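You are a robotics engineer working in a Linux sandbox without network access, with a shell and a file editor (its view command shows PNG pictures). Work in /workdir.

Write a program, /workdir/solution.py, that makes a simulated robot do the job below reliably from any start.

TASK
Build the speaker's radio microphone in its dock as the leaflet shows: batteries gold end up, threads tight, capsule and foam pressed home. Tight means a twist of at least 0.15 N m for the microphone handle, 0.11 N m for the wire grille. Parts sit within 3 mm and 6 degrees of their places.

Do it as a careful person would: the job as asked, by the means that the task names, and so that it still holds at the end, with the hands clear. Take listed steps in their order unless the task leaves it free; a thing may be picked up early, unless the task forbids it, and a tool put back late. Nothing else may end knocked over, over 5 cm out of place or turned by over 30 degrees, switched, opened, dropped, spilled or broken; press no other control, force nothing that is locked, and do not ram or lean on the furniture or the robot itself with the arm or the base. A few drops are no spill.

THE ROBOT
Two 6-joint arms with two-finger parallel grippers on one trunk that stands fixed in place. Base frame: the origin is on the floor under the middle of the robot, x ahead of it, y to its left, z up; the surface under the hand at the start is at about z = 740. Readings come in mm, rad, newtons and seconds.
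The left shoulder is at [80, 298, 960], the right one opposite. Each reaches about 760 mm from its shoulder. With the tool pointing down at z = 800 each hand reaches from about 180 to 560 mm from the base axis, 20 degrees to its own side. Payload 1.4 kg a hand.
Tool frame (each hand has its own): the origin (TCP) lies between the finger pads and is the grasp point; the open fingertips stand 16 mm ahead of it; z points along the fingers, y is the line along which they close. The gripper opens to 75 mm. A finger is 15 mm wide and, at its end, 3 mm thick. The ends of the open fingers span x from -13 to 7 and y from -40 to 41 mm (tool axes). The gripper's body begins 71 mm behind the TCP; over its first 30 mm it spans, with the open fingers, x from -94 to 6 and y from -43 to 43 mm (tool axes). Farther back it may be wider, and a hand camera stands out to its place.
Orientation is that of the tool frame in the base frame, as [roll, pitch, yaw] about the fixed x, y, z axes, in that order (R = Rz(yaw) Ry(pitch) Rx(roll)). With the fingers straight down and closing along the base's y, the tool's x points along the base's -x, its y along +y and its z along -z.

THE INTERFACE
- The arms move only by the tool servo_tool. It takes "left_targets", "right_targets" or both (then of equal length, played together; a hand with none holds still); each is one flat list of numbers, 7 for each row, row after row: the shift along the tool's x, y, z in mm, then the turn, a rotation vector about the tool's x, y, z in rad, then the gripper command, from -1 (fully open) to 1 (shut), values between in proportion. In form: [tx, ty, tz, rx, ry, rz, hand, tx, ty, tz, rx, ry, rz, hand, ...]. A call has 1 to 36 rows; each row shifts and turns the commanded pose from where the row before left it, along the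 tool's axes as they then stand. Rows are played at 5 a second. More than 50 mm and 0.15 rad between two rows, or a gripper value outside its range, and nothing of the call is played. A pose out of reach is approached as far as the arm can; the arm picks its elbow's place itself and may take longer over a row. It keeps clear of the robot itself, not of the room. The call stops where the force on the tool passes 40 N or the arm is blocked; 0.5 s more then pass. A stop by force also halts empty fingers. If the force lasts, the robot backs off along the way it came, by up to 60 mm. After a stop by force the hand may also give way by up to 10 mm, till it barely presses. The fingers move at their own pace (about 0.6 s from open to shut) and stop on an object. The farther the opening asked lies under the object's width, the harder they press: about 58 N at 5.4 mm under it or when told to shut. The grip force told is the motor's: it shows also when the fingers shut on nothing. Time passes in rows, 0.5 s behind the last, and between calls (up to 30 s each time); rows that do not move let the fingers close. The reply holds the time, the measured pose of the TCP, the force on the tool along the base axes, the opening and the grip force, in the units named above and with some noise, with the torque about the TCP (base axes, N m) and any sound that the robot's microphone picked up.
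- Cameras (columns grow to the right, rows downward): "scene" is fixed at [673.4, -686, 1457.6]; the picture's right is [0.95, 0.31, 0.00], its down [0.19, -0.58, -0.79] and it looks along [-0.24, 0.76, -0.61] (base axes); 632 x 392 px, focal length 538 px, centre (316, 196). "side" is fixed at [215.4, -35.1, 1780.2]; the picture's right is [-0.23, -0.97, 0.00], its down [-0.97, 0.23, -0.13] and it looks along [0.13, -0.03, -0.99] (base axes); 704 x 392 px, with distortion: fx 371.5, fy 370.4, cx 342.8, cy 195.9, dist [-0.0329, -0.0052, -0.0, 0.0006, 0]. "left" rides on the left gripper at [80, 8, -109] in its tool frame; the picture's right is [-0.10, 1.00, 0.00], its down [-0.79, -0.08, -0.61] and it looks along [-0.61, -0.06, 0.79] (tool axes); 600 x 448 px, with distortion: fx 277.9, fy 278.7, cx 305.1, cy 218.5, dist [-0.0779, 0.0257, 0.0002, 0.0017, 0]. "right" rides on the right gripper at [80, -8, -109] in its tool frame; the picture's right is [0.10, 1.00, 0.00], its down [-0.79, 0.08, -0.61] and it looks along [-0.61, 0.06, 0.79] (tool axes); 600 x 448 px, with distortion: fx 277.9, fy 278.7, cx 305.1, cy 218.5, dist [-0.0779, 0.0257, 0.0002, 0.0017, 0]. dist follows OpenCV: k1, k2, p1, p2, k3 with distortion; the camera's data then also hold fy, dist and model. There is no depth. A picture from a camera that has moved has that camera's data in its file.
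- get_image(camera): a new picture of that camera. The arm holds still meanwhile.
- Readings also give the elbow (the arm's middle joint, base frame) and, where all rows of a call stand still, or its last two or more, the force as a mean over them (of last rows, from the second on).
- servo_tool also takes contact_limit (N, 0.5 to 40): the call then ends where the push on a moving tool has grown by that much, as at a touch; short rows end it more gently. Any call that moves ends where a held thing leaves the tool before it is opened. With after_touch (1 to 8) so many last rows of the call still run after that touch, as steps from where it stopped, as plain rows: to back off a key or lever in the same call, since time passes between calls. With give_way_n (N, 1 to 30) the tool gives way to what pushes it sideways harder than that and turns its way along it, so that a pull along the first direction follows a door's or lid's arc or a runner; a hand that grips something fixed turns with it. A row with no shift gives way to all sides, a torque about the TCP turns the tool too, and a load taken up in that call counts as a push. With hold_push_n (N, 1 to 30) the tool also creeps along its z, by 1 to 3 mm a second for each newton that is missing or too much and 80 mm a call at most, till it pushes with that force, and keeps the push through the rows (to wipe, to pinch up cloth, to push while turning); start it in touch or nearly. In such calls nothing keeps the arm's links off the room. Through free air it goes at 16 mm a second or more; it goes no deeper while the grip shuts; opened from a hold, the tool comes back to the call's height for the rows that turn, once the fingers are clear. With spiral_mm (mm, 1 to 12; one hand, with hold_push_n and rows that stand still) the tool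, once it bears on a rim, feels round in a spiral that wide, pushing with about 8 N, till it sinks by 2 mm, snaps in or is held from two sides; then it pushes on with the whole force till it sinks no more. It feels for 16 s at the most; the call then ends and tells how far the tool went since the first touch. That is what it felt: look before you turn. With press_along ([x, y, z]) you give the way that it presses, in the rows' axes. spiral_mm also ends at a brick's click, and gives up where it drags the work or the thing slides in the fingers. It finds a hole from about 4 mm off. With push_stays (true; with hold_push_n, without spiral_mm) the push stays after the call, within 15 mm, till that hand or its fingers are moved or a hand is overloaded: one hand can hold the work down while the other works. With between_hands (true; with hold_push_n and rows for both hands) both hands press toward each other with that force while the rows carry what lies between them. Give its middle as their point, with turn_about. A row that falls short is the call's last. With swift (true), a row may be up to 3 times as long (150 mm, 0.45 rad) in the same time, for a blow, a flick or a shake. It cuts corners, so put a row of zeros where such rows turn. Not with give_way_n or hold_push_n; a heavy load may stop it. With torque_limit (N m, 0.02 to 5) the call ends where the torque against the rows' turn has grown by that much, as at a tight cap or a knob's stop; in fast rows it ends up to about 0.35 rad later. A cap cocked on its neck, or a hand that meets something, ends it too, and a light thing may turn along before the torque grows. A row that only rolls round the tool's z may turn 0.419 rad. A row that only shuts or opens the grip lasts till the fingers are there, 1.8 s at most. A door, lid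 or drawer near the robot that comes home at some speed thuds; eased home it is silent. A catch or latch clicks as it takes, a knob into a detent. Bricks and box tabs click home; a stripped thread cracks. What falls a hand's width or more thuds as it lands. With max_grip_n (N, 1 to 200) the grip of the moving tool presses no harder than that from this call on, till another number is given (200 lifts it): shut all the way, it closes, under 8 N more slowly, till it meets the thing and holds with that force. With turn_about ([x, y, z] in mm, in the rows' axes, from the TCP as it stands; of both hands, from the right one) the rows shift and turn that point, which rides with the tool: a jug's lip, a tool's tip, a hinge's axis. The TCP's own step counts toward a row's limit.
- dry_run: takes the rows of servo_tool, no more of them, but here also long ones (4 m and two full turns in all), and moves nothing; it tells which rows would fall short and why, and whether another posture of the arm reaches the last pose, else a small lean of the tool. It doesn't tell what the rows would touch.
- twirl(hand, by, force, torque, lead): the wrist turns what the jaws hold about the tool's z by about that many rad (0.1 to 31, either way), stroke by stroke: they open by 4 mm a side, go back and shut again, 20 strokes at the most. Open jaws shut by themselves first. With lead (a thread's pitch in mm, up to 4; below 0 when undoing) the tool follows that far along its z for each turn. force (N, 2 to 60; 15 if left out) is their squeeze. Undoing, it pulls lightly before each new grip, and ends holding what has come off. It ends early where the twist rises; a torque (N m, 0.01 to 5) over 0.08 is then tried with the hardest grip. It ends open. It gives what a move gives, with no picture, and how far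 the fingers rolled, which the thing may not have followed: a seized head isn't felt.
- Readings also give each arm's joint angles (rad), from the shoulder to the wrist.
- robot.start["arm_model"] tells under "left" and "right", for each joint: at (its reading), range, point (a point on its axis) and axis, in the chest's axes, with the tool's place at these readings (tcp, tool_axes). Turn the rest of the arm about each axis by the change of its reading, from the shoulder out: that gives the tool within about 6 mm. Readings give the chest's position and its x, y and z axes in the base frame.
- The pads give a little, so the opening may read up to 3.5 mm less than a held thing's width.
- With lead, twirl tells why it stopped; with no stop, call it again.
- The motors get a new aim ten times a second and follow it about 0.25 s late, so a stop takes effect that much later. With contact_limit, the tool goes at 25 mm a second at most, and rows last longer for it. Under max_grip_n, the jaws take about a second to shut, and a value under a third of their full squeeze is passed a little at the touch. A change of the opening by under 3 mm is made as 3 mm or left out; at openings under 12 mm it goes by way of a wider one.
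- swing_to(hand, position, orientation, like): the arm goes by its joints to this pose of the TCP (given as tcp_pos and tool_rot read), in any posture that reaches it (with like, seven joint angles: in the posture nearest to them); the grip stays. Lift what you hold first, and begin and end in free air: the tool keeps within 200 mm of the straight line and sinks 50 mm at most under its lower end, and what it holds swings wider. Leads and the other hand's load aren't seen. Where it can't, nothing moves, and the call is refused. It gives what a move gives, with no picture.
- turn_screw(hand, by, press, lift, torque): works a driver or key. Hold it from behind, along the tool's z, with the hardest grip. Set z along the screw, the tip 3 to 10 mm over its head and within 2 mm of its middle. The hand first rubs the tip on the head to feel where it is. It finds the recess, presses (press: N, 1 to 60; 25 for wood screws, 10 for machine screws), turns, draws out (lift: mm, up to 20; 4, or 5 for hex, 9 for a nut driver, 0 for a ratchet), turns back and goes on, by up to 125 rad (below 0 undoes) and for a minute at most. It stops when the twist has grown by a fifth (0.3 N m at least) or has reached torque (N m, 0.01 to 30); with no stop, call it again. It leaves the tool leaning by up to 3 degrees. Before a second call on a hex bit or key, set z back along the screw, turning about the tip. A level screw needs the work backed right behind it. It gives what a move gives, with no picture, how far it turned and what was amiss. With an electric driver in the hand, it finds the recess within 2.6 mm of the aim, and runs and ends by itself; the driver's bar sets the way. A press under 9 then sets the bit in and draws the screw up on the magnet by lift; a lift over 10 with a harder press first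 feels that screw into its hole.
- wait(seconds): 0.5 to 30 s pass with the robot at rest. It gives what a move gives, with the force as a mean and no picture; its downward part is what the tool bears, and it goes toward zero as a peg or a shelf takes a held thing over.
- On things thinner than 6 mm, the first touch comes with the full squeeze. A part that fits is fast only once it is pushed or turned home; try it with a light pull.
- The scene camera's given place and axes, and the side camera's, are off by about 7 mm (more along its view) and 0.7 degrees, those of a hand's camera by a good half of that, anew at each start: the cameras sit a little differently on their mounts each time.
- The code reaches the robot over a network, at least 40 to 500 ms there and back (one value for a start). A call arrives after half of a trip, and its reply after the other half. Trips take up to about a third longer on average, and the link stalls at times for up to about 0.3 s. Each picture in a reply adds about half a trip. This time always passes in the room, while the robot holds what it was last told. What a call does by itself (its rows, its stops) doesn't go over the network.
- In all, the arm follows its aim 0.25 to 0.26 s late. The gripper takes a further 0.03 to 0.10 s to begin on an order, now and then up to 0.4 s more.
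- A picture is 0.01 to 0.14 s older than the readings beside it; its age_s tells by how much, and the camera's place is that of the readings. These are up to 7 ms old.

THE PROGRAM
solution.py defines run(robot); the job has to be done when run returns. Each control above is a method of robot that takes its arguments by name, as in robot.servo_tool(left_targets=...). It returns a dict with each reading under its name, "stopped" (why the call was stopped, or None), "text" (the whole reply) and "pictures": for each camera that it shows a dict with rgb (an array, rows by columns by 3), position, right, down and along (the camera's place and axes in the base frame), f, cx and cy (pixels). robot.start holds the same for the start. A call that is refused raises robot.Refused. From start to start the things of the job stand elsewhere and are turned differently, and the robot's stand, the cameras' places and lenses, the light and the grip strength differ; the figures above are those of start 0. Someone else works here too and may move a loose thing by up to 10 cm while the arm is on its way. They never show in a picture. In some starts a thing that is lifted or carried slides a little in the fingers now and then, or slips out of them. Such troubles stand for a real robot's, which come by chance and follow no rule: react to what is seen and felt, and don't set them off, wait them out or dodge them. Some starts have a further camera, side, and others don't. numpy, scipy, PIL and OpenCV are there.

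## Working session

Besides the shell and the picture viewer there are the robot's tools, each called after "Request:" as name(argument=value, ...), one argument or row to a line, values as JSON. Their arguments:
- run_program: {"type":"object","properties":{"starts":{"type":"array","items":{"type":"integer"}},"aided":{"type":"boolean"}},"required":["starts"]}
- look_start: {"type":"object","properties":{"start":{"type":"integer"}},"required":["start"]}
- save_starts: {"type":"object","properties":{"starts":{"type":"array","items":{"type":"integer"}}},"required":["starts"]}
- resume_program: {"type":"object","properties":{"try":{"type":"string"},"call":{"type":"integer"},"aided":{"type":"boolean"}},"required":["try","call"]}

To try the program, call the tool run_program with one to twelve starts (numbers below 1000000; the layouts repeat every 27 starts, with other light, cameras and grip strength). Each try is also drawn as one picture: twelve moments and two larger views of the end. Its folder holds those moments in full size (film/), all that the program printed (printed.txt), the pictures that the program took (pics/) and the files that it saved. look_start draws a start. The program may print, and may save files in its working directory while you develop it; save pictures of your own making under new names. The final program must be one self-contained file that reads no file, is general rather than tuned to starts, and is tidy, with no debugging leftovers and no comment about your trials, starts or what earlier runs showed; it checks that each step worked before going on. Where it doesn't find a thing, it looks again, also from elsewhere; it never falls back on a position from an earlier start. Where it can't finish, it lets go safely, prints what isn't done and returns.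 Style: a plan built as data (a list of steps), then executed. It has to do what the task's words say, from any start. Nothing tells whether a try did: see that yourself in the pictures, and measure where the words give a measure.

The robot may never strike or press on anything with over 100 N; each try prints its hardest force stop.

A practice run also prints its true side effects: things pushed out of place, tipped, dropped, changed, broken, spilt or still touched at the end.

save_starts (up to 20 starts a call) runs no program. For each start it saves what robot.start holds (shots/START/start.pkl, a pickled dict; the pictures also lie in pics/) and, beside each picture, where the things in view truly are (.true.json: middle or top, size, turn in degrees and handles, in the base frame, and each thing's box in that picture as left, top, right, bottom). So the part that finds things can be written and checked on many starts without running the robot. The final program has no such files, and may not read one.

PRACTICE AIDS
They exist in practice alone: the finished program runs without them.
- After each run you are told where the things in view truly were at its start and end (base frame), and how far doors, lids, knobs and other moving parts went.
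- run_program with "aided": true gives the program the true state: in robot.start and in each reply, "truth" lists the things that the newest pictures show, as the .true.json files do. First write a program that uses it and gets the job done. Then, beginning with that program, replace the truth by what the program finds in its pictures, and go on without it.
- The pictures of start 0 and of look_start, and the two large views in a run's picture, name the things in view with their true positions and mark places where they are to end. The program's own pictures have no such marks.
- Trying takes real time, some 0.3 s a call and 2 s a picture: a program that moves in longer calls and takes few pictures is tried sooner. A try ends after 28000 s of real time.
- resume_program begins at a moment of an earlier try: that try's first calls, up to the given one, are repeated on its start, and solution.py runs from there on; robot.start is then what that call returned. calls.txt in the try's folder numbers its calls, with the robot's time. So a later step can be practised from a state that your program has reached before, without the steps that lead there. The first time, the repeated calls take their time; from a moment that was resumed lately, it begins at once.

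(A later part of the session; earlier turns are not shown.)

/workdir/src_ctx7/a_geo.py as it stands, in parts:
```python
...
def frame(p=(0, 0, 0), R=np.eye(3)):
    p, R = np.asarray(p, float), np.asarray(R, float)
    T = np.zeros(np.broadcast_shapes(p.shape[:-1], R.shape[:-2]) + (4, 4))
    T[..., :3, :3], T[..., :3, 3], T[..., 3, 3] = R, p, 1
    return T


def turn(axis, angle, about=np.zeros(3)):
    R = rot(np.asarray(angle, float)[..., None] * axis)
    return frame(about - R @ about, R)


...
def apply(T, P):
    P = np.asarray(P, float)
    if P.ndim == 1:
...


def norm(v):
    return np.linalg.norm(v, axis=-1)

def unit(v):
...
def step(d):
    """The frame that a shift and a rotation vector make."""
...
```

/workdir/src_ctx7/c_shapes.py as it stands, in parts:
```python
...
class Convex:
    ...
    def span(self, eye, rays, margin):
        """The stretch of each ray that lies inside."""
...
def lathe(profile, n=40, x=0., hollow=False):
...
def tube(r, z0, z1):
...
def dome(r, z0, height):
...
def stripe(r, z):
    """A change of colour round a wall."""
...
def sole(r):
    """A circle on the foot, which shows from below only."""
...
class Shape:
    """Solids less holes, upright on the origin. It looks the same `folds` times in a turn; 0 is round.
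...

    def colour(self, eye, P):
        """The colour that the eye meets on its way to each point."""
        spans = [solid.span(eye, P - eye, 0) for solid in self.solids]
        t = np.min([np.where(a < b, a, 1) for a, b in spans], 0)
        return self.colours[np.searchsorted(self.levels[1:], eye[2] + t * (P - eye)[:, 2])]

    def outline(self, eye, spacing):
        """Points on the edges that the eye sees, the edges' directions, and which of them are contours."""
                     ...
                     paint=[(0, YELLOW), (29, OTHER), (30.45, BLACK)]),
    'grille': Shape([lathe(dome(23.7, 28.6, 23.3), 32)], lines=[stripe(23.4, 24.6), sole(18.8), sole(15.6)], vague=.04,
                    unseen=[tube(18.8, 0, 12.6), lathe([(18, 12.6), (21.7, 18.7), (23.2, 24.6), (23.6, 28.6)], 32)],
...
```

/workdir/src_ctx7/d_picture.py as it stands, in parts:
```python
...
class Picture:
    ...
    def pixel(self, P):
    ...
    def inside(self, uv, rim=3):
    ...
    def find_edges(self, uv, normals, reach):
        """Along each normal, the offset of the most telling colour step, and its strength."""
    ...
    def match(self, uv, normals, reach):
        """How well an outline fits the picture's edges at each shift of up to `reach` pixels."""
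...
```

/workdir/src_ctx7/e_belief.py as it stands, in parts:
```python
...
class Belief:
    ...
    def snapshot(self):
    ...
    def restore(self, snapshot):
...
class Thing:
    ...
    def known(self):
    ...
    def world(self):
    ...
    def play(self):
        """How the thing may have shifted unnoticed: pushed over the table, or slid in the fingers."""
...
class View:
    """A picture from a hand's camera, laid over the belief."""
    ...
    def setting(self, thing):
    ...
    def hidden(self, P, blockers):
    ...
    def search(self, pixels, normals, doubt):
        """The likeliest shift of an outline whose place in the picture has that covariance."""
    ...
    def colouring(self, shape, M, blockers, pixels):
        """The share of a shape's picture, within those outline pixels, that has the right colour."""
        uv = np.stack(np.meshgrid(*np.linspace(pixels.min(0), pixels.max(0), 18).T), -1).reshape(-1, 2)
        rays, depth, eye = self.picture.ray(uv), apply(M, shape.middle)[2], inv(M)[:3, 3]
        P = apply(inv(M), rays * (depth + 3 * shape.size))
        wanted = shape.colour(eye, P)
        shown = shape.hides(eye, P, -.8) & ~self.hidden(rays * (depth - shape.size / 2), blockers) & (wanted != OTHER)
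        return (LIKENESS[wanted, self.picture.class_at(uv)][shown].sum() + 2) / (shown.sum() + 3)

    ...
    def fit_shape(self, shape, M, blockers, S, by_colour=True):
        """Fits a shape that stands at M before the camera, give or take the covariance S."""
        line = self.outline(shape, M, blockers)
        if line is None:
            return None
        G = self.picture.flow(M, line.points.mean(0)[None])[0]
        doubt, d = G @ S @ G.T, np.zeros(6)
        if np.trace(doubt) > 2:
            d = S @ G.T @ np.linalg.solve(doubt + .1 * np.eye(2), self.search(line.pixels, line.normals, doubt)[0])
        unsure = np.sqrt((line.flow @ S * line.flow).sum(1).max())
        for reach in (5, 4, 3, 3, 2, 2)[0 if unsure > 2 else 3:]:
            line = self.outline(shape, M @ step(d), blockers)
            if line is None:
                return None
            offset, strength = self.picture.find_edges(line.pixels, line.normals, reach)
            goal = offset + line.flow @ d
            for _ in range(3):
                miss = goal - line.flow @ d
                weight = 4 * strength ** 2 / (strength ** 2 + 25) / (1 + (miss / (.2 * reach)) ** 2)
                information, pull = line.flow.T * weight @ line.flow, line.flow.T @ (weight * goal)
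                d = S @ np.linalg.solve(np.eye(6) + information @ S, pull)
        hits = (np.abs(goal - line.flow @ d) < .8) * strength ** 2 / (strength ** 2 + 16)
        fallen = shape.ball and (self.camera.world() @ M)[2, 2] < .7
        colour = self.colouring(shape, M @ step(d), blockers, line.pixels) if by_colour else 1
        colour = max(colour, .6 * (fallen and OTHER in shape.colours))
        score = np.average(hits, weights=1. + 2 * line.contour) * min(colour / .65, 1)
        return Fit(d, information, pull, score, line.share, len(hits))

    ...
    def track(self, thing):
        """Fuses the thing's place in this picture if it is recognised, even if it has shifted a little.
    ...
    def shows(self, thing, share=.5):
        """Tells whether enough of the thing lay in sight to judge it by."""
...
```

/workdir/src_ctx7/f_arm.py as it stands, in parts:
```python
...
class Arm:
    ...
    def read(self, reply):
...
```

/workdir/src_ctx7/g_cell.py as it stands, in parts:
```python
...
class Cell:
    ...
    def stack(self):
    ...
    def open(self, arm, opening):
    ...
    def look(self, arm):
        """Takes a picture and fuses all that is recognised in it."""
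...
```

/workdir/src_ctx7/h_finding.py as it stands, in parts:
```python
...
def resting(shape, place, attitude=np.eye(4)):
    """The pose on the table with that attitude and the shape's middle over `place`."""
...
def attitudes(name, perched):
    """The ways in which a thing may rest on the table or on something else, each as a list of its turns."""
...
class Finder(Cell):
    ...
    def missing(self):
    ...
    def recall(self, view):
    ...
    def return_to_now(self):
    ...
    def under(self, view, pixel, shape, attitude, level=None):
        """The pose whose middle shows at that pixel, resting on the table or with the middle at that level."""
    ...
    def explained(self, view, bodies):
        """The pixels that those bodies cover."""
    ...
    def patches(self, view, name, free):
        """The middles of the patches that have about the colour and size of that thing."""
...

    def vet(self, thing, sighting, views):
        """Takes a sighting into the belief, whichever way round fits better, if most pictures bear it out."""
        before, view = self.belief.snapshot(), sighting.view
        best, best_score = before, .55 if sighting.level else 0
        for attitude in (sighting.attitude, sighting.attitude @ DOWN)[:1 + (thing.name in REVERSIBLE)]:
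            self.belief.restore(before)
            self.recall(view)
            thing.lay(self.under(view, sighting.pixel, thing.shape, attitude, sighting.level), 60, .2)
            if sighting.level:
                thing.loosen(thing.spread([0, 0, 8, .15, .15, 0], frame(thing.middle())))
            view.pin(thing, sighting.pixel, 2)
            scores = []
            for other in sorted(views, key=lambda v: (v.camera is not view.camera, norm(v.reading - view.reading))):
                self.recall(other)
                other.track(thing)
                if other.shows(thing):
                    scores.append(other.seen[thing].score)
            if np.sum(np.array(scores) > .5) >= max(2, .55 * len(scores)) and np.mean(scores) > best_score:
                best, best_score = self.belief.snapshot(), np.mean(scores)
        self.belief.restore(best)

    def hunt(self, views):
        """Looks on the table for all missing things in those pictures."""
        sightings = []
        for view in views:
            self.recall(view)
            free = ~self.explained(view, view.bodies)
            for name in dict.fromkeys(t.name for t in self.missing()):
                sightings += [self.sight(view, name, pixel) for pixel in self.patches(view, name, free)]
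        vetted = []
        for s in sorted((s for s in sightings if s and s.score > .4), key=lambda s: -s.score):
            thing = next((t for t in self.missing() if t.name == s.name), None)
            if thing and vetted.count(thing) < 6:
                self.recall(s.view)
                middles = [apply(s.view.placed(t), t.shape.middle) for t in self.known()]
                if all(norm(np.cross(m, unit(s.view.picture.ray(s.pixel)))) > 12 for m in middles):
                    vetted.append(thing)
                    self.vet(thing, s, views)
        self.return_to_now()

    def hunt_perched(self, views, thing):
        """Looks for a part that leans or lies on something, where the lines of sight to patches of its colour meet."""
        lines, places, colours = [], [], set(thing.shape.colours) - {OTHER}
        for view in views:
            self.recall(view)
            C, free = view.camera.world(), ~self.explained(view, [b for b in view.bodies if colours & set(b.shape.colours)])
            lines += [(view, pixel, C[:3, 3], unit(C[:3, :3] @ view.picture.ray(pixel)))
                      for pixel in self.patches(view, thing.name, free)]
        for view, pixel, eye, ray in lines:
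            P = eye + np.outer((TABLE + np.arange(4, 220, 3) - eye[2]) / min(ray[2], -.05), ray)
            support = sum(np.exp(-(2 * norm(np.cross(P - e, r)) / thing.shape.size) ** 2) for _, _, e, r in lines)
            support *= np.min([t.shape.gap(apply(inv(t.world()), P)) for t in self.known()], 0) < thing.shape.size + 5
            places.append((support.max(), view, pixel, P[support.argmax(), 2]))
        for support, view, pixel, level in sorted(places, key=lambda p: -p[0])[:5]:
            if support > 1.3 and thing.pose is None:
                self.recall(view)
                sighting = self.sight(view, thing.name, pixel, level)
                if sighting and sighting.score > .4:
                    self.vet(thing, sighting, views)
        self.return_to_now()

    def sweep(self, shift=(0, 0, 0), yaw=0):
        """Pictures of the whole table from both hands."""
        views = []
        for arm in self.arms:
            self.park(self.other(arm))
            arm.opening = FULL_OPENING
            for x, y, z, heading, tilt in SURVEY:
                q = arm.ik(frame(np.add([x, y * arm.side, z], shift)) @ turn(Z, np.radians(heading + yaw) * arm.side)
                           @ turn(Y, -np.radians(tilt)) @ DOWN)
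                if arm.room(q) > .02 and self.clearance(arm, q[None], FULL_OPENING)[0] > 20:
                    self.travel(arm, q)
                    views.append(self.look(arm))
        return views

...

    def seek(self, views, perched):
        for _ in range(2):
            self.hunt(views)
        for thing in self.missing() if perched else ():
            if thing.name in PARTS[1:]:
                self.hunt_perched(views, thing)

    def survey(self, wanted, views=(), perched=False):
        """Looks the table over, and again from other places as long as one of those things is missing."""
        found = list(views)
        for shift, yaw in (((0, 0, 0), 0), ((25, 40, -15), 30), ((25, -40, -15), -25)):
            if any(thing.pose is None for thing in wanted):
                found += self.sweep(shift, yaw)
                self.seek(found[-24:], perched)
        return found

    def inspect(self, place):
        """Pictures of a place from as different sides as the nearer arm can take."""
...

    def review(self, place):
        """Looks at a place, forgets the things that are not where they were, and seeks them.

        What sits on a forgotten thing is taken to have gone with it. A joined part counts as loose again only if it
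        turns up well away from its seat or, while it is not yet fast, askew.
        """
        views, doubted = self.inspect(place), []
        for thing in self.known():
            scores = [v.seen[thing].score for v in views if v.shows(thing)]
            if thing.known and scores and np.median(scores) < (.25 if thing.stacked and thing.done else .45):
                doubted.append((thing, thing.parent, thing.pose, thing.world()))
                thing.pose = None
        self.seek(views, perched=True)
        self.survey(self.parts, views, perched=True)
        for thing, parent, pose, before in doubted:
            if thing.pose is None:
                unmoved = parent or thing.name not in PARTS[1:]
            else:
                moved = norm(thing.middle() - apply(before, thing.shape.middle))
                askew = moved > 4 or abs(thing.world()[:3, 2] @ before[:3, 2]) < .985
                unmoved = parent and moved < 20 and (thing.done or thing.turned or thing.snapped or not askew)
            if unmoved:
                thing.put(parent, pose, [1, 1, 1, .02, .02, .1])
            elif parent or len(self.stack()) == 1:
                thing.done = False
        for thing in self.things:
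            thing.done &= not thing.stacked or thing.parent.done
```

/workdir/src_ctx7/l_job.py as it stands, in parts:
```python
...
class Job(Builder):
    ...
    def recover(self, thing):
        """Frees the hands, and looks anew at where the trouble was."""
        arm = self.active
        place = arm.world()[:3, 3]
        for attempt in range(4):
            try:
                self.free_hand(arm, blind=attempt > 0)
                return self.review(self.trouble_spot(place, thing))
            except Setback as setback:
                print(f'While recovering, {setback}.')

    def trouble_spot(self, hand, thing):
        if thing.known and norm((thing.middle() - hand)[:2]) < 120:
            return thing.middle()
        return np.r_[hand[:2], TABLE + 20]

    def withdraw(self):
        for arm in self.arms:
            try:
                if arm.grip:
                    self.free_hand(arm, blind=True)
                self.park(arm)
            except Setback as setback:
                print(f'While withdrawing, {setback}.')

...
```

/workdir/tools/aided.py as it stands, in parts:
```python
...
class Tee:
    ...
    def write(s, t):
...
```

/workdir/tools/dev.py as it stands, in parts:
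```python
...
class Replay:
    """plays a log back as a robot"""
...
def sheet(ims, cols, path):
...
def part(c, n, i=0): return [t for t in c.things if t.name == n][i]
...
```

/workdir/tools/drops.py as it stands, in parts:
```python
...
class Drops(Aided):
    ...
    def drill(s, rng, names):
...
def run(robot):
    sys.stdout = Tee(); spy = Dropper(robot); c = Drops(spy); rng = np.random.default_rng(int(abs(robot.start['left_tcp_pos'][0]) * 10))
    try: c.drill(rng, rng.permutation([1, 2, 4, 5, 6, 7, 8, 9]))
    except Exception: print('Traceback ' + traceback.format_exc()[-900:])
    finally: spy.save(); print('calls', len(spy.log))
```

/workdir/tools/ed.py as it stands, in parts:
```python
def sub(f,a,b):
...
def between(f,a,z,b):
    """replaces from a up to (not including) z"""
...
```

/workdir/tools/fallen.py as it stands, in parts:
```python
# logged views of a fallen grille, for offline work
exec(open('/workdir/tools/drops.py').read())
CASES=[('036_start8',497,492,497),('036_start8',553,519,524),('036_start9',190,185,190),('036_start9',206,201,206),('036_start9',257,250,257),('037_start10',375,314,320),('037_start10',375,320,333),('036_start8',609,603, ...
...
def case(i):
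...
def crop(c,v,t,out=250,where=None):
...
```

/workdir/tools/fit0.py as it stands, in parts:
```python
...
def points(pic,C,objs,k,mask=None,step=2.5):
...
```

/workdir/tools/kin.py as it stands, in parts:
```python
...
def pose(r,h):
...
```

View /workdir/view/a.png

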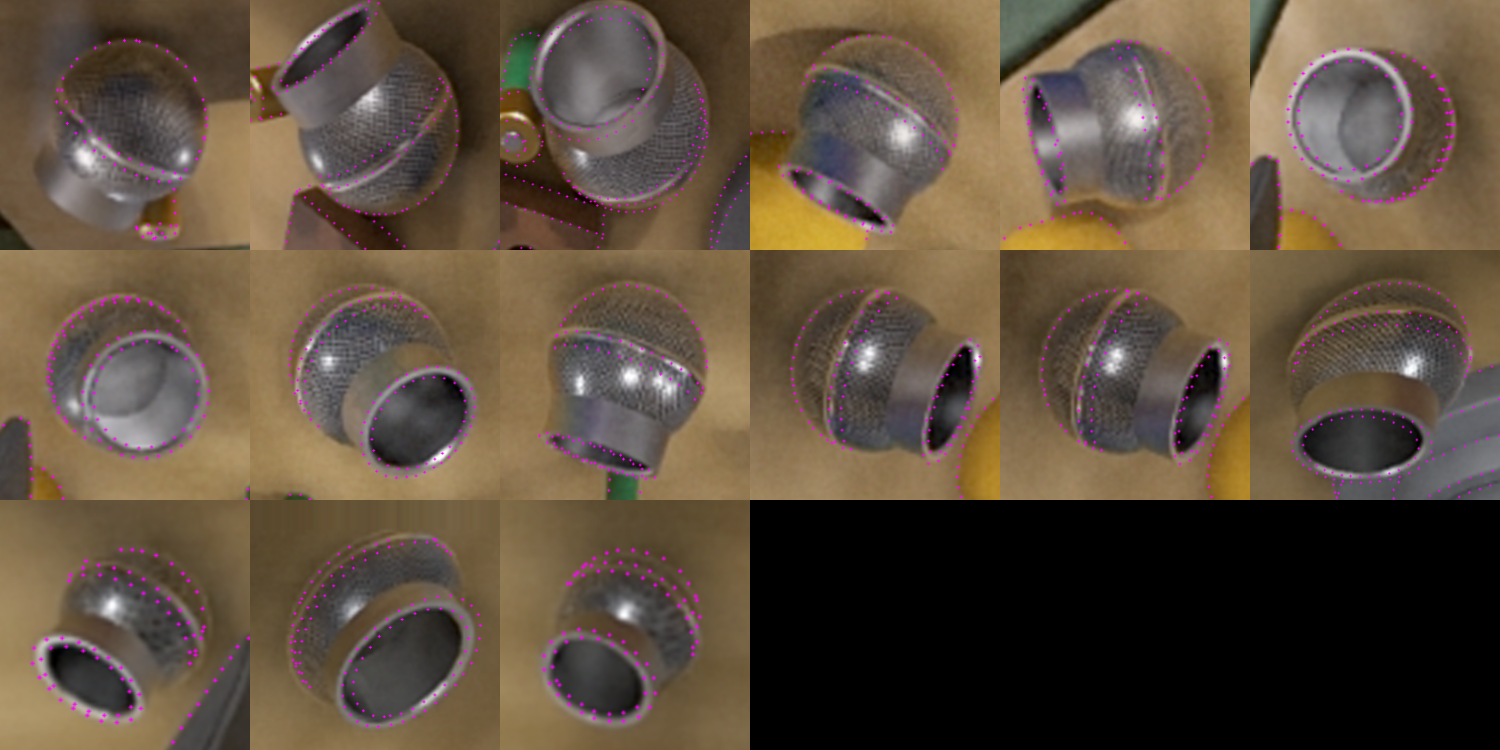

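```bash
cd /workdir && cat > /tmp/f2.py <<'E'
exec(open('/workdir/tools/fallen.py').read().split("if __name__")[0])
HD={0:40,1:165,2:0,4:195,5:120,6:122}; OFF={0:(-4,10),1:(-4,8),2:(6,-4),4:(8,-2),5:(-4,-6),6:(-4,-2)}
def mk(ro,ri,zs=24.6,rs=23.4,extra=(),seen=False):
    low=[tube(18.8, 0, 12.6), lathe([(18, 12.6), (21.7, 18.7), (23.2, 24.6), (23.6, 28.6)], 32)]
    return Shape([lathe(dome(23.7, 28.6, 23.3), 32)]+(low if seen else []), lines=[stripe(rs, zs), sole(ro), sole(ri),*extra], vague=.04, unseen=[] if seen else low, paint=[(0, OTHER), (33, GREY)], ball=True)
data={ci:case(ci) for ci in HD}
def ev(S,verbose=False):
    out=[];H={}
    for ci,(c,t,views,truth) in data.items():
        snap=c.belief.snapshot(); t.shape=S
        t.lay(resting(S,np.add(truth['centre'],(*OFF[ci],0)),turn(Z,np.radians(HD[ci]))@turn(Y,np.radians(truth['tilt']))),2,.1)
        for v in views: c.recall(v); v.track(t)
        for v in views:
            c.recall(v); f=v.fit(t)
            if f and f.share>.6:
                out.append(f.score); sh,M,B=v.setting(t); o=v.outline(sh,M@step(f.step),B); off,st=v.picture.find_edges(o.pixels,o.normals,2); hit=(abs(off)<.8)*st**2/(st**2+16)
                z=o.points[:,2]; r=norm(o.points[:,:2])
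                for k,m in dict(outer=(z<.3)&(r>16.6),inner=(z<.3)&(r<16.6),collar=(z>.3)&(z<12.5),seam=(z>12.5)&(z<12.7),low=(z>12.7)&(z<28.5)&o.contour,stripe=(z>20)&(z<28.5)&~o.contour,base=(z>28.5)&(z<28.7),dome=z>28.7).items():
                    H.setdefault(k,[]).extend(hit[m])
        c.belief.restore(snap)
    return '%.3f'%np.mean(out),{k:'%.2f/%d'%(np.mean(h),len(h)) for k,h in H.items() if h}
for ro,ri in ((18.8,15.6),(18,15.6),(17.6,15.3),(17.6,14.8),(18,15),(17.2,15)): print(ro,ri,*ev(mk(ro,ri)))
print(*ev(mk(17.8,15.2,seen=True)))
for zs,rs in ((26,23.7),(27,23.9),(23.5,23.2)): print(zs,*ev(mk(17.8,15.2,zs,rs)))
E
python3 /tmp/f2.py
```

```text
18.8 15.6 0.556 {'outer': '0.65/595', 'inner': '0.68/497', 'stripe': '0.31/369', 'base': '0.66/419', 'dome': '0.57/455'}
18 15.6 0.563 {'outer': '0.67/574', 'inner': '0.66/496', 'stripe': '0.34/372', 'base': '0.70/424', 'dome': '0.57/460'}
17.6 15.3 0.557 {'outer': '0.68/563', 'inner': '0.63/485', 'stripe': '0.32/372', 'base': '0.67/422', 'dome': '0.60/450'}
17.6 14.8 0.537 {'outer': '0.68/563', 'inner': '0.53/470', 'stripe': '0.32/373', 'base': '0.67/420', 'dome': '0.57/451'}
18 15 0.562 {'outer': '0.67/573', 'inner': '0.54/480', 'stripe': '0.30/371', 'base': '0.70/425', 'dome': '0.61/453'}
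17.2 15 0.555 {'outer': '0.66/548', 'inner': '0.56/481', 'stripe': '0.33/374', 'base': '0.67/420', 'dome': '0.62/455'}
0.585 {'outer': '0.67/1175', 'inner': '0.46/478', 'collar': '0.70/138', 'seam': '0.59/313', 'low': '0.59/207', 'stripe': '0.28/369', 'base': '0.73/813', 'dome': '0.54/457'}
26 0.591 {'outer': '0.67/568', 'inner': '0.65/485', 'stripe': '0.66/376', 'base': '0.65/420', 'dome': '0.58/450'}
27 0.613 {'outer': '0.66/567', 'inner': '0.65/487', 'stripe': '0.72/381', 'base': '0.69/423', 'dome': '0.61/452'}
23.5 0.553 {'outer': '0.72/566', 'inner': '0.60/484', 'stripe': '0.32/369', 'base': '0.69/416', 'dome': '0.59/454'}
```

```bash
cd /workdir && cat > /tmp/f3.py <<'E'
exec(open('/tmp/f2.py').read().split("data={")[0])
import re
U=[]
for run in ('037_start10','037_start11','037_start13','037_start14','037_start15','037_start17'):
    L=open(f'runs/{run}/out.txt').read(); cp=int(re.search(r'checkpoint (\d+) at call \d+\nSTEP grille',L).group(1))
    R=Replay(f'/workdir/runs/{run}/log.pkl'); R.start={}; c=restore(f'/workdir/runs/{run}/cp_{cp}.pkl',R); t=part(c,'grille'); vs=[]
    for i in range(cp+1,cp+9):
        n,k,r=R.log[i]
        if n=='get_image':
            R.i=i-1; arm=c.arms[k['camera']=='right']; arm.has_crept=lambda d:False
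            if arm.width<55: break
            vs.append(Job.look(c,arm))
        else:
            for arm in c.arms: arm.read(r)
    c.robot=None; c.reply=None; U.append((c,t,vs)); del R
def ev(S):
    out=[];H={}
    for c,t,views in U:
        t.shape=S
        for v in views:
            c.recall(v); f=v.fit(t,t.play())
            if f and f.share>.6:
                out.append(f.score); sh,M,B=v.setting(t); o=v.outline(sh,M@step(f.step),B); off,st=v.picture.find_edges(o.pixels,o.normals,2); hit=(abs(off)<.8)*st**2/(st**2+16)
                z=o.points[:,2]; r=norm(o.points[:,:2])
                for k,m in dict(outer=(z<.3)&(r>16.6),inner=(z<.3)&(r<16.6),collar=(z>.3)&(z<12.5),seam=(z>12.5)&(z<12.7),low=(z>12.7)&(z<28.5)&o.contour,stripe=(z>20)&(z<28.5)&~o.contour,base=(z>28.5)&(z<28.7),dome=z>28.7).items():
                    H.setdefault(k,[]).extend(hit[m])
    return '%.3f min %.2f n%d'%(np.mean(out),min(out),len(out)),{k:'%.2f/%d'%(np.mean(h),len(h)) for k,h in H.items() if h}
for zs,rs in ((24.6,23.4),(25.5,23.6),(26,23.7),(26.5,23.9),(27,23.9),(27,24.3)): print(zs,rs,*ev(mk(18,15.6,zs,rs)))
sheet([crop(c,v,t) for c,t,vs in U for v in vs],6,'/workdir/view/a.png')
E
rm -f view/a.png; python3 /tmp/f3.py
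```

```text
24.6 23.4 0.733 min 0.57 n12 {'stripe': '0.60/438', 'base': '0.71/528', 'dome': '0.76/638'}
25.5 23.6 0.748 min 0.57 n12 {'stripe': '0.60/458', 'base': '0.74/529', 'dome': '0.77/637'}
26 23.7 0.751 min 0.58 n12 {'stripe': '0.61/464', 'base': '0.76/527', 'dome': '0.76/638'}
26.5 23.9 0.736 min 0.54 n12 {'stripe': '0.55/468', 'base': '0.74/530', 'dome': '0.76/638'}
27 23.9 0.742 min 0.58 n12 {'stripe': '0.61/467', 'base': '0.75/529', 'dome': '0.75/641'}
27 24.3 0.734 min 0.50 n12 {'stripe': '0.49/475', 'base': '0.76/532', 'dome': '0.76/637'}
```

View /workdir/view/a.png

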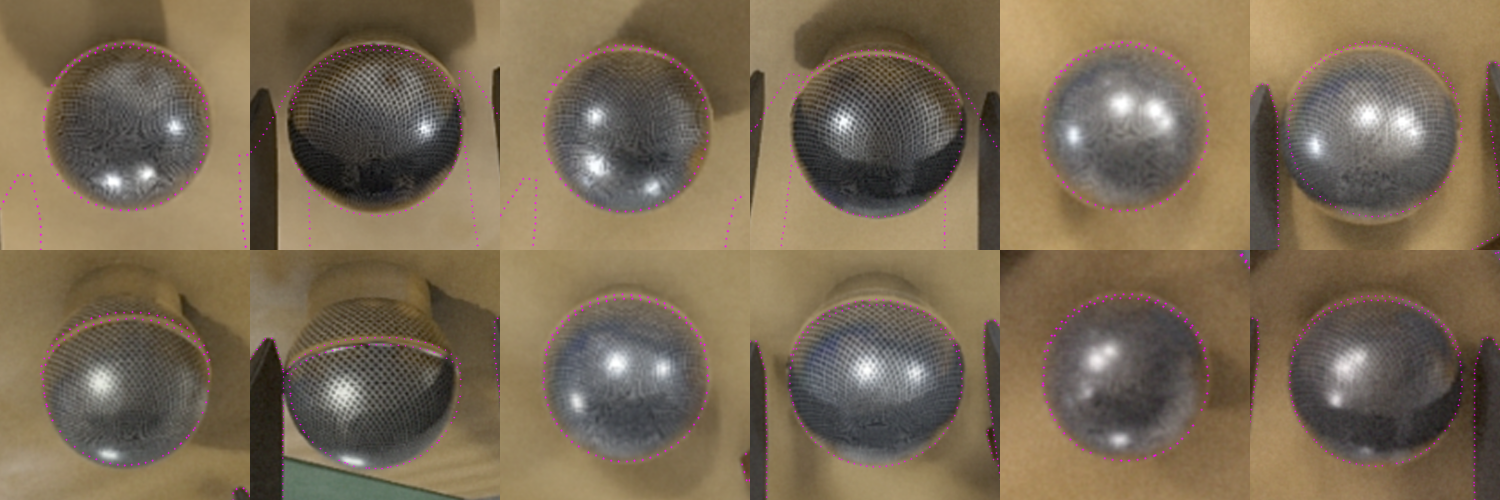

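```bash
cd /workdir && cat tools/ed.py && cat > /tmp/e.py <<'E'
exec(open('tools/ed.py').read())
sub('c_shapes',"lines=[stripe(23.4, 24.6), sole(18.8), sole(15.6)]","lines=[stripe(23.8, 26.7), sole(18), sole(15.6)]")
sub('c_shapes','''    def colour(self, eye, P):
        """The colour that the eye meets on its way to each point."""
        spans = [solid.span(eye, P - eye, 0) for solid in self.solids]
        t = np.min([np.where(a < b, a, 1) for a, b in spans], 0)
        return self.colours[np.searchsorted(self.levels[1:], eye[2] + t * (P - eye)[:, 2])]
''','''    def colour(self, eye, P, up):
        """The colour that the eye meets on its way to each point; on a ball it is a reflection, and goes by `up`."""
        spans = [solid.span(eye, P - eye, 0) for solid in self.solids]
        met = eye + np.min([np.where(a < b, a, 1) for a, b in spans], 0)[:, None] * (P - eye)
        heights = self.middle[2] + (met - self.middle) @ (up if self.ball else Z)
        return self.colours[np.searchsorted(self.levels[1:], heights)]
''')
sub('e_belief',"wanted = shape.colour(eye, P)","wanted = shape.colour(eye, P, (self.camera.world() @ M)[2, :3])")
sub('e_belief','''        fallen = shape.ball and (self.camera.world() @ M)[2, 2] < .7
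''','')
sub('e_belief','''        colour = max(colour, .6 * (fallen and OTHER in shape.colours))
''','')
between('h_finding','    def hunt_perched(','    def sweep(','''    def crossings(self, views, thing):
        """The likeliest places, on the table or on a thing, where lines of sight to patches of a part's colour meet."""
        lines, places, colours = [], [], set(thing.shape.colours) - {OTHER}
        for view in views:
            self.recall(view)
            alike = [body for body in view.bodies if colours & set(body.shape.colours)]
            C, pixels = view.camera.world(), self.patches(view, thing.name, ~self.explained(view, alike))
            lines += [(C[:3, 3], unit(C[:3, :3] @ view.picture.ray(pixel))) for pixel in pixels]
        for eye, ray in lines:
            P = eye + np.outer((TABLE + np.arange(4, 220, 3) - eye[2]) / min(ray[2], -.05), ray)
            support = sum(np.exp(-(2 * norm(np.cross(P - e, r)) / thing.shape.size) ** 2) for e, r in lines)
            support *= np.minimum(P[:, 2] - TABLE, self.nearness(P)) < thing.shape.size + 10
            support *= ((P[:, :2] > self.low - 70) & (P[:, :2] < self.high + 70)).all(1)
            places.append((support.max(), P[support.argmax()]))
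        best = []
        for support, place in sorted(places, key=lambda p: -p[0]):
            if support > 1.3 and all(norm(place - other) > 15 for other in best):
                best.append(place)
        return best[:4]

    def nearness(self, P):
        return np.min([t.shape.gap(apply(inv(t.world()), P)) for t in self.known()], 0)

    def sight_jointly(self, views, name, place, perched):
        """The pose of that thing near a place which fits best in the nearest pictures taken together."""
        shape, steps, lookouts, found = SHAPES[name], np.arange(-18, 18.1, 1.5), [], []
        shifts = np.stack(np.meshgrid(steps, steps, steps if perched else [0]), -1).reshape(-1, 3)
        for view in views:
            self.recall(view)
            C, pic = inv(view.camera.world()), view.picture
            middle, blockers = apply(C, place), view.blockers(shape, C @ frame(place - shape.middle))
            if middle[2] > 50 and pic.inside(pic.pixel(middle), 15) and not view.hidden(middle[None], blockers)[0]:
                offsets = np.round(pic.pixel(apply(C, place + shifts)) - pic.pixel(middle)).astype(int).clip(-40, 40)
                lookouts.append((norm(middle), view, C, blockers, offsets))
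        lookouts = sorted(lookouts, key=lambda lookout: lookout[0])[:5]
        for attitude in np.concatenate(list(attitudes(name, perched))) if len(lookouts) > 1 else ():
            W = frame(place) @ attitude @ frame(-shape.middle) if perched else resting(shape, place, attitude)
            total = np.zeros(len(shifts))
            for _, view, C, blockers, offsets in lookouts:
                if line := view.outline(shape, C @ W, blockers, 4):
                    reach = np.abs(offsets).max()
                    fits = cv2.dilate(view.picture.match(line.pixels, line.normals, reach), np.ones((3, 3)))
                    total += fits[offsets[:, 1] + reach, offsets[:, 0] + reach] * line.share ** .5
            _, view, C, _, _ = lookouts[0]
            middle = apply(W, shape.middle) + shifts[total.argmax()]
            found.append(Sighting(total.max() / len(lookouts) * (.9 if perched else 1), name, view,
                                  view.picture.pixel(apply(C, middle)), attitude, middle[2] if perched else None))
        return max(found, key=lambda s: s.score, default=None)

    def hunt_fallen(self, views, thing):
        """Looks for a part that may lie anyhow, or lean or lie on something."""
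        sightings = []
        for place in self.crossings(views, thing):
            if place[2] < TABLE + thing.shape.size + 15:
                sightings.append(self.sight_jointly(views, thing.name, place, False))
            if self.nearness(place[None])[0] < thing.shape.size + 10:
                sightings.append(self.sight_jointly(views, thing.name, place, True))
        for sighting in sorted(filter(None, sightings), key=lambda s: -s.score):
            print('   joint %.2f' % sighting.score, sighting.level, 'tilt %.0f' % np.degrees(np.arccos(sighting.attitude[2,2])))
            if sighting.score > .3 and thing.pose is None:
                self.vet(thing, sighting, views)
        self.return_to_now()

''')
sub('h_finding','''    def hunt(self, views):
        """Looks on the table for all missing things in those pictures."""''','''    def hunt(self, views, names):
        """Looks on the table for the missing things of those names."""''')
sub('h_finding',"for name in dict.fromkeys(t.name for t in self.missing()):","for name in dict.fromkeys(t.name for t in self.missing() if t.name in names):")
between('h_finding','    def seek(','    def survey(','''    def seek(self, views, fallen):
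        """One picture does not tell how a fallen grille lies, so after a mishap it is sought in several at once."""
        for _ in range(2):
            self.hunt(views, set(SHAPES) - ({'grille'} if fallen else set()))
        for thing in self.missing() if fallen else ():
            if thing.name in PARTS[1:]:
                self.hunt_fallen(views, thing)

''')
sub('h_finding',"def survey(self, wanted, views=(), perched=False):","def survey(self, wanted, views=(), fallen=False):")
sub('h_finding',"self.seek(found[-24:], perched)","self.seek(found[-24:], fallen)")
sub('h_finding',"""        self.seek(views, perched=True)
        self.survey(self.parts, views, perched=True)""","""        self.seek(views, fallen=True)
        self.survey(self.parts, views, fallen=True)""")
E
python3 /tmp/e.py; cat > /tmp/f4.py <<'E'
exec(open('/workdir/tools/fallen.py').read().split("if __name__")[0])
ims=[]
for ci in range(8):
    c,t,views,truth=case(ci); t0=time.time(); c.hunt_fallen(views,t)
    print(ci,truth['tilt'],'%.0fs'%(time.time()-t0),t.known and (t.middle()-truth['centre'],'tilt %.0f'%np.degrees(np.arccos(t.pose[2,2])),['%.2f'%v.fit(t).score if v.fit(t) else None for v in views if not c.recall(v)]))
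    if t.known: ims+=[crop(c,v,t) for v in views if v.shows(t)][:3]
sheet(ims,6,'/workdir/view/a.png')
E
rm -f view/a.png; python3 /tmp/f4.py
```

```text
def sub(f,a,b):
    f='/workdir/'+f; s=open(f).read(); assert s.count(a)==1,(f,s.count(a),a); open(f,'w').write(s.replace(a,b))
def between(f,a,z,b):
    """replaces from a up to (not including) z"""
    f='/workdir/'+f; s=open(f).read(); assert s.count(a)==1,(f,s.count(a),a); i=s.index(a); j=s.index(z,i+1) if z else len(s); open(f,'w').write(s[:i]+b+s[j:])Traceback (most recent call last):
  File "/tmp/e.py", line 2, in <module>
    sub('c_shapes',"lines=[stripe(23.4, 24.6), sole(18.8), sole(15.6)]","lines=[stripe(23.8, 26.7), sole(18), sole(15.6)]")
    ~~~^^^^^^^^^^^^^^^^^^^^^^^^^^^^^^^^^^^^^^^^^^^^^^^^^^^^^^^^^^^^^^^^^^^^^^^^^^^^^^^^^^^^^^^^^^^^^^^^^^^^^^^^^^^^^^^^^^^^
  File "<string>", line 2, in sub
FileNotFoundError: [Errno 2] No such file or directory: '/workdir/c_shapes'
Traceback (most recent call last):
  File "/tmp/f4.py", line 4, in <module>
    c,t,views,truth=case(ci); t0=time.time(); c.hunt_fallen(views,t)
                                              ^^^^^^^^^^^^^
AttributeError: 'Drops' object has no attribute 'hunt_fallen'
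```

```bash
cd /workdir && cat > tools/ed.py <<'E'
def _p(f): return '/workdir/'+f if '/' in f else f'/workdir/src/{f}.py'
def sub(f,a,b):
    f=_p(f); s=open(f).read(); assert s.count(a)==1,(f,s.count(a),a); open(f,'w').write(s.replace(a,b))
def between(f,a,z,b):
    """replaces from a up to (not including) z"""
    f=_p(f); s=open(f).read(); assert s.count(a)==1,(f,s.count(a),a); i=s.index(a); j=s.index(z,i+1) if z else len(s); open(f,'w').write(s[:i]+b+s[j:])
E
python3 /tmp/e.py && python3 /tmp/f4.py
```

```text
   joint 0.56 None tilt 119
   joint 0.45 765.0 tilt 126
0 119 3s (array([-2.3, 11. , -0.3]), 'tilt 117', ['0.67', '0.72', '0.57'])
   joint 0.55 None tilt 159
1 159 1s False
   joint 0.67 None tilt 140
2 140 1s (array([ 7.2, -3.5, -0.6]), 'tilt 139', ['0.76', '0.76', '0.75'])
   joint 0.68 None tilt 140
3 140 1s (array([ 8.2, -3.2, -0.6]), 'tilt 138', ['0.63', '0.63', '0.78'])
   joint 0.57 None tilt 159
4 159 1s (array([ 8.4, -2.5, -0.3]), 'tilt 157', ['0.59', '0.63', '0.65', '0.68'])
   joint 0.49 None tilt 180
   joint 0.48 None tilt 159
   joint 0.41 None tilt 159
5 159 2s False
   joint 0.60 None tilt 159
   joint 0.50 None tilt 159
   joint 0.44 None tilt 140
   joint 0.38 None tilt 140
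6 159 3s (array([-0.8, -0.6, -0.2]), 'tilt 161', ['0.63', '0.63', None, '0.66', None, '0.64', '0.65'])
   joint 0.42 None tilt 159
   joint 0.41 None tilt 159
7 159 2s (array([-4.1,  8.3, -0.2]), 'tilt 160', ['0.00', '0.64', '0.58', '0.55'])
```

```bash
cd /workdir && cat > /tmp/f5.py <<'E'
exec(open('/workdir/tools/fallen.py').read().split("if __name__")[0])
ims=[]
oc=View.colouring
def col(s,*a):
    s.lastcol=oc(s,*a); return s.lastcol
View.colouring=col
for ci in map(int,sys.argv[1:]):
    c,t,views,truth=case(ci); print(ci,truth['centre'],c.crossings(views,t))
    for place in c.crossings(views,t):
        s=c.sight_jointly(views,t.name,place,False)
        if not s: continue
        snap=c.belief.snapshot(); c.recall(s.view); t.lay(c.under(s.view,s.pixel,t.shape,s.attitude),60,.2); s.view.pin(t,s.pixel,2); print('  ',s.score,t.middle(),end=': ')
        for v in sorted(views,key=lambda v:norm(v.reading-s.view.reading)):
            c.recall(v); v.track(t)
            if v.shows(t): print('%.2f(c%.2f)'%(v.seen[t].score,v.lastcol),end=' '); ims.append(crop(c,v,t))
        print(); c.belief.restore(snap)
sheet(ims,6,'/workdir/view/a.png')
E
rm -f view/a.png; python3 /tmp/f5.py 1 5
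```

```text
1 [424.0, -154.0, 766.0] [array([ 414.8, -147.1,  774. ])]
   0.5527500808238983 [ 417.8 -145.6  765.8]: 0.72(c0.91) 0.52(c0.95) 
5 [397.0, 177.0, 766.0] [array([393.8, 166.9, 780. ]), array([410.1, 172.3, 780. ]), array([ 367.5, -279.2,  747. ]), array([382.9, 166.1, 768. ])]
   0.48471272334352794 [395.3 174.4 765.8]: 0.54(c0.74) 
   0.4889809191226959 [ 372.  -261.2  766. ]: 0.30(c0.59) 0.47(c0.62) 
   0.4078655688512485 [391.9 173.6 765.8]: 0.51(c0.75) 
```

View /workdir/view/a.png

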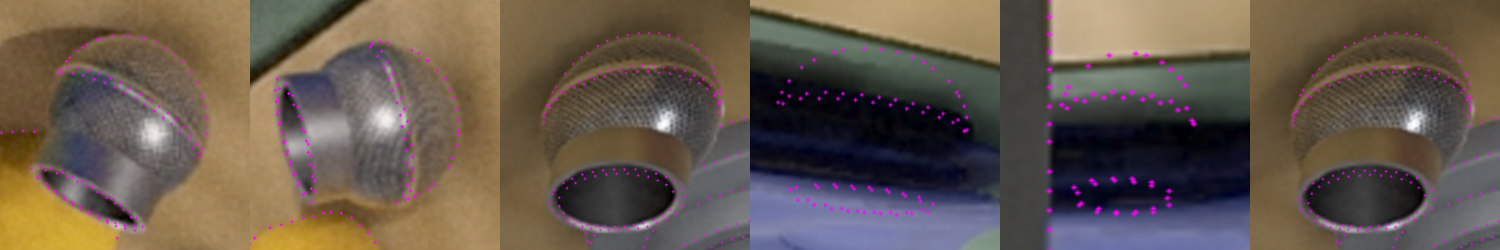

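```bash
cd /workdir && cat > /tmp/e.py <<'E'
exec(open('tools/ed.py').read())
between('h_finding','    def hunt_fallen(','    def sweep(','''    def sight_fallen(self, views, thing, place):
        """The best sightings of a part near a place, on the table and on top of something."""
        rests = [False] * (place[2] < TABLE + thing.shape.size + 15)
        rests += [True] * (self.nearness(place[None])[0] < thing.shape.size + 10)
        sightings = [self.sight_jointly(views, thing.name, place, perched) for perched in rests]
        self.return_to_now()
        return sorted((s for s in sightings if s and s.score > .3), key=lambda s: -s.score)

    def hunt_fallen(self, views, thing):
        """Looks for a part that may lie anyhow, or lean or lie on something, and takes close pictures to make sure."""
        leads = [(self.sight_fallen(views, thing, place), place) for place in self.crossings(views, thing)]
        for _, place in sorted((lead for lead in leads if lead[0]), key=lambda lead: -lead[0][0].score)[:2]:
            if thing.pose is None:
                close = self.inspect(place)
                for sighting in self.sight_fallen(views + close, thing, place):
                    print('   joint %.2f' % sighting.score, place, sighting.level, 'tilt %.0f' % np.degrees(np.arccos(sighting.attitude[2,2])))
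                    if thing.pose is None:
                        self.vet(thing, sighting, close, .45)
        self.return_to_now()

''')
sub('h_finding',"def vet(self, thing, sighting, views):","def vet(self, thing, sighting, views, bar=.5):")
sub('h_finding',"np.sum(np.array(scores) > .5) >= max","np.sum(np.array(scores) > bar) >= max")
sub('h_finding',"""        best = []
        for support, place in""","""        self.return_to_now()
        best = []
        for support, place in""")
sub('h_finding',"""                        self.vet(thing, sighting, close, .45)
        self.return_to_now()
""","""                        self.vet(thing, sighting, close, .45)
                self.return_to_now()
""")
sub('h_finding','''    def review(self, place):
        """Looks at a place, forgets''','''    def review(self, places):
        """Looks at those places, forgets''')
sub('h_finding',"views, doubted = self.inspect(place), []","views, doubted = [view for place in places for view in self.inspect(place)], []")
sub('l_job',"self.review(self.trouble_spot(place, thing))","self.review(self.trouble_spots(place, thing))")
between('l_job','    def trouble_spot(','    def withdraw(','''    def trouble_spots(self, hand, thing):
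        spots = [thing.middle()] if thing.known else []
        return spots + [np.r_[hand[:2], TABLE + 20]] * all(norm((spot - hand)[:2]) > 120 for spot in spots)

''')
E
python3 /tmp/e.py; sed -n '/def hunt_fallen/,/def sweep/p' src/h_finding.py | head -5; python3 - <<'E'
import re
s=open('/workdir/tools/drops.py').read()
s=s.replace("c.drill(rng, rng.permutation([1, 2, 4, 5, 6, 7, 8, 9]))","c.drill(rng, DRILL)")
open('/workdir/tools/drops.py','w').write(s)
E
printf "DRILL=[8,8,8,2,7]\nexec(open('/workdir/tools/drops.py').read())\n" > solution.py
```

```text
    def hunt_fallen(self, views, thing):
        """Looks for a part that may lie anyhow, or lean or lie on something, and takes close pictures to make sure."""
        leads = [(self.sight_fallen(views, thing, place), place) for place in self.crossings(views, thing)]
        for _, place in sorted((lead for lead in leads if lead[0]), key=lambda lead: -lead[0][0].score)[:2]:
            if thing.pose is None:
```

Request:
run_program(
  starts=[18,19],
  aided=true,
)

```text
start 18: the program ran to its end; ended at 142 s after 68 calls; force stops 0; side effects: none; picture: runs/038_start18/film.png
truly, at the start (base frame, mm): microphone dock middle [423.0, -42.0, 755.0], turned -104.0 degrees; battery barrel middle [474.0, 227.0, 778.0], turned -46.0 degrees; slim battery middle [376.0, 194.0, 765.0], turned 176.0 degrees; slim battery middle [332.0, 195.0, 765.0], turned 125.0 degrees; six-sided ring middle [418.0, 116.0, 744.0], turned -5.0 degrees; channel ring middle [381.0, -188.0, 744.0], turned -143.0 degrees; microphone handle middle [211.0, 166.0, 760.0], turned 14.0 degrees; microphone capsule middle [406.0, -269.0, 751.0], turned 71.0 degrees; wire grille middle [255.0, -59.0,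 766.0], turned 8.0 degrees; foam windscreen middle [318.0, -277.0, 763.0], turned 139.0 degrees; cell holder middle [298.0, 113.0, 753.0], turned -90.0 degrees; capsule holder middle [298.0, -172.0, 748.0], turned -90.0 degrees; pizza box inner wall middle [326.0, 368.0, 741.0], turned to 0.0 degrees (shut 90.0, open 0.0); pizza box wall top middle [326.0, 396.0, 741.0], turned to -0.0 degrees (shut 90.0, open 0.0); pizza box front wall middle [326.0, 424.0, 741.0], turned to -0.0 degrees (shut 90.0, open 0.0); pizza box right front ear middle [438.0, 424.0, 741.0], turned to -0.0 degrees (shut 90.0, open 0.0)
truly, at the end (base frame, mm): microphone dock middle [392.0, 268.0, 755.0], turned -150.0 degrees; battery barrel middle [474.0, 227.0, 778.0], turned -46.0 degrees; slim battery middle [376.0, 194.0, 765.0], turned 176.0 degrees; slim battery middle [332.0, 195.0, 765.0], turned 125.0 degrees; six-sided ring middle [418.0, 116.0, 744.0], turned -5.0 degrees; channel ring middle [381.0, -188.0, 744.0], turned -143.0 degrees; microphone handle middle [211.0, 166.0, 760.0], turned 14.0 degrees; microphone capsule middle [406.0, -269.0, 751.0], turned 71.0 degrees; wire grille middle [251.0, -53.0, 766.0], turned 8.0 degrees; foam windscreen middle [318.0, -277.0, 763.0], turned 139.0 degrees; capsule holder middle [298.0, -172.0, 748.0], turned -90.0 degrees; cell holder middle [298.0, 113.0, 753.0], turned -90.0 degrees; pizza box left side middle [215.0, 541.0, 741.0], turned to 0.0 degrees (shut 90.0, open 0.0); pizza box left front ear middle [215.0, 424.0, 741.0], turned to -0.0 degrees (shut 90.0, open 0.0); pizza box middle [326.0, 541.0, 741.0], turned 0.0 degrees; pizza box front wall middle [326.0, 424.0, 741.0], turned to -0.0 degrees (shut 90.0, open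 0.0)
truly, parts that move: pizza box inner wall turns from 90 (shut) to 0 (open) degrees: 0 at the start, 0 to 0 on the way, 0 at the end; pizza box wall top turns from 90 (shut) to 0 (open) degrees: -0 at the start, -0 to -0 on the way, -0 at the end; pizza box front wall turns from 90 (shut) to 0 (open) degrees: -0 at the start, -0 to -0 on the way, -0 at the end; pizza box right front ear turns from 90 (shut) to 0 (open) degrees: -0 at the start, -0 to -0 on the way, -0 at the end; pizza box left front ear turns from 90 (shut) to 0 (open) degrees: -0 at the start, -0 to -0 on the way, -0 at the end; pizza box left side turns from 90 (shut) to 0 (open) degrees: 0 at the start, 0 to 0 on the way, 0 at the end
Traceback ", line 42, in recover
    return self.review(self.trouble_spots(place, thing))
           ~~~~~~~~~~~^^^^^^^^^^^^^^^^^^^^^^^^^^^^^^^^^^
  File "<string>", line 35, in review
  File "/workdir/src/h_finding.py", line 291, in review
    self.seek(views, fallen=True)
    ~~~~~~~~~^^^^^^^^^^^^^^^^^^^^
  File "/workdir/src/h_finding.py", line 250, in seek
    self.hunt_fallen(views, thing)
    ~~~~~~~~~~~~~~~~^^^^^^^^^^^^^^
  File "/workdir/src/h_finding.py", line 201, in hunt_fallen
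    leads = [(self.sight_fallen(views, thing, place), place) for place in self.crossings(views, thing)]
              ~~~~~~~~~~~~~~~~~^^^^^^^^^^^^^^^^^^^^^
  File "/workdir/src/h_finding.py", line 193, in sight_fallen
    rests = [False] * (place[2] < TABLE + thing.shape.size + 15)
            ~~~~~~~~^~~~~~~~~~~~~~~~~~~~~~~~~~~~~~~~~~~~~~~~~~~~
TypeError: can't multiply sequence by non-int of type 'numpy.bool'

start 19: the program ran to its end; ended at 299 s after 151 calls; force stops 0; side effects: none; picture: runs/038_start19/film.png
truly, at the start (base frame, mm): microphone dock middle [529.0, -2.0, 755.0], turned -2.0 degrees; battery barrel middle [380.0, -10.0, 778.0], turned 95.0 degrees; slim battery middle [505.0, 248.0, 765.0], turned -31.0 degrees; slim battery middle [628.0, 52.0, 765.0], turned 107.0 degrees; six-sided ring middle [319.0, 235.0, 744.0], turned 111.0 degrees; channel ring middle [562.0, -253.0, 744.0], turned 9.0 degrees; microphone handle middle [529.0, 120.0, 760.0], turned -114.0 degrees; microphone capsule middle [436.0, -14.0, 751.0], turned -121.0 degrees; wire grille middle [645.0, -41.0, 766.0], turned 80.0 degrees; foam windscreen middle [320.0, -134.0, 763.0], turned 68.0 degrees; folded blue t-shirt middle [389.0, -487.0, 769.0], turned -89.0 degrees; folded blue t-shirt middle [385.0, -485.0, 749.0], turned -91.0 degrees; cell holder middle [398.0, 163.0, 753.0], turned -90.0 degrees; pizza box inner wall middle [426.0, 418.0, 741.0], turned to 0.0 degrees (shut 90.0, open 0.0); pizza box wall top middle [426.0, 446.0, 741.0], turned to -0.0 degrees (shut 90.0, open 0.0); pizza box left front ear middle [315.0, 474.0, 741.0], turned to -0.0 degrees (shut 90.0, open 0.0)
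truly, at the end (base frame, mm): microphone dock middle [385.0, 323.0, 755.0], turned -90.0 degrees; battery barrel middle [380.0, -10.0, 778.0], turned 95.0 degrees; slim battery middle [505.0, 248.0, 765.0], turned -31.0 degrees; slim battery middle [628.0, 52.0, 765.0], turned 107.0 degrees; six-sided ring middle [319.0, 235.0, 744.0], turned 111.0 degrees; channel ring middle [562.0, -253.0, 744.0], turned 9.0 degrees; microphone handle middle [526.0, 122.0, 759.0], turned 159.0 degrees; microphone capsule middle [429.0, -9.0, 752.0], turned 149.0 degrees; wire grille middle [481.0, 1.0, 764.0], turned 101.0 degrees; foam windscreen middle [320.0, -134.0, 763.0], turned 68.0 degrees; capsule holder middle [398.0, -122.0, 748.0], turned -90.0 degrees; pizza box left front ear middle [315.0, 474.0, 741.0], turned to -0.0 degrees (shut 90.0, open 0.0); pizza box left side middle [315.0, 591.0, 741.0], turned to 0.0 degrees (shut 90.0, open 0.0); pizza box front wall middle [426.0, 474.0, 741.0], turned to -0.0 degrees (shut 90.0, open 0.0); pizza box wall top middle [426.0, 446.0, 741.0], turned to -0.0 degrees (shut 90.0, open 0.0); pizza box inner wall middle [426.0, 418.0, 741.0], turned to 0.0 degrees (shut 90.0, open 0.0)
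truly, parts that move: pizza box inner wall turns from 90 (shut) to 0 (open) degrees: 0 at the start, 0 to 0 on the way, 0 at the end; pizza box wall top turns from 90 (shut) to 0 (open) degrees: -0 at the start, -0 to -0 on the way, -0 at the end; pizza box left front ear turns from 90 (shut) to 0 (open) degrees: -0 at the start, -0 to -0 on the way, -0 at the end; pizza box front wall turns from 90 (shut) to 0 (open) degrees: -0 at the start, -0 to -0 on the way, -0 at the end; pizza box left side turns from 90 (shut) to 0 (open) degrees: 0 at the start, 0 to 0 on the way, 0 at the end; pizza box right front ear turns from 90 (shut) to 0 (open) degrees: -0 at the start, -0 to -0 on the way, -0 at the end
Traceback src/h_finding.py", line 292, in review
    self.survey(self.parts, views, fallen=True)
    ~~~~~~~~~~~^^^^^^^^^^^^^^^^^^^^^^^^^^^^^^^^
  File "<string>", line 33, in survey
  File "/workdir/src/h_finding.py", line 258, in survey
    self.seek(found[-24:], fallen)
    ~~~~~~~~~^^^^^^^^^^^^^^^^^^^^^
  File "/workdir/src/h_finding.py", line 250, in seek
    self.hunt_fallen(views, thing)
    ~~~~~~~~~~~~~~~~^^^^^^^^^^^^^^
  File "/workdir/src/h_finding.py", line 201, in hunt_fallen
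    leads = [(self.sight_fallen(views, thing, place), place) for place in self.crossings(views, thing)]
              ~~~~~~~~~~~~~~~~~^^^^^^^^^^^^^^^^^^^^^
  File "/workdir/src/h_finding.py", line 193, in sight_fallen
    rests = [False] * (place[2] < TABLE + thing.shape.size + 15)
            ~~~~~~~~^~~~~~~~~~~~~~~~~~~~~~~~~~~~~~~~~~~~~~~~~~~~
TypeError: can't multiply sequence by non-int of type 'numpy.bool'
```

```bash
cd /workdir && cat > /tmp/e.py <<'E'
exec(open('tools/ed.py').read())
sub('h_finding','''        rests = [False] * (place[2] < TABLE + thing.shape.size + 15)
        rests += [True] * (self.nearness(place[None])[0] < thing.shape.size + 10)
        sightings = [self.sight_jointly(views, thing.name, place, perched) for perched in rests]
''','''        gaps = {False: place[2] - TABLE - 5, True: self.nearness(place[None])[0]}
        sightings = [self.sight_jointly(views, thing.name, place, perched)
                     for perched, gap in gaps.items() if gap < thing.shape.size + 10]
''')
sub('l_job',"return spots + [np.r_[hand[:2], TABLE + 20]] * all(norm((spot - hand)[:2]) > 120 for spot in spots)","return spots if spots and norm((spots[0] - hand)[:2]) < 120 else [*spots, np.r_[hand[:2], TABLE + 20]]")
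E
python3 /tmp/e.py; grep -h "^CYCLE" runs/038_start19/out.txt | cut -c7-200
```

```text
(no output)
```

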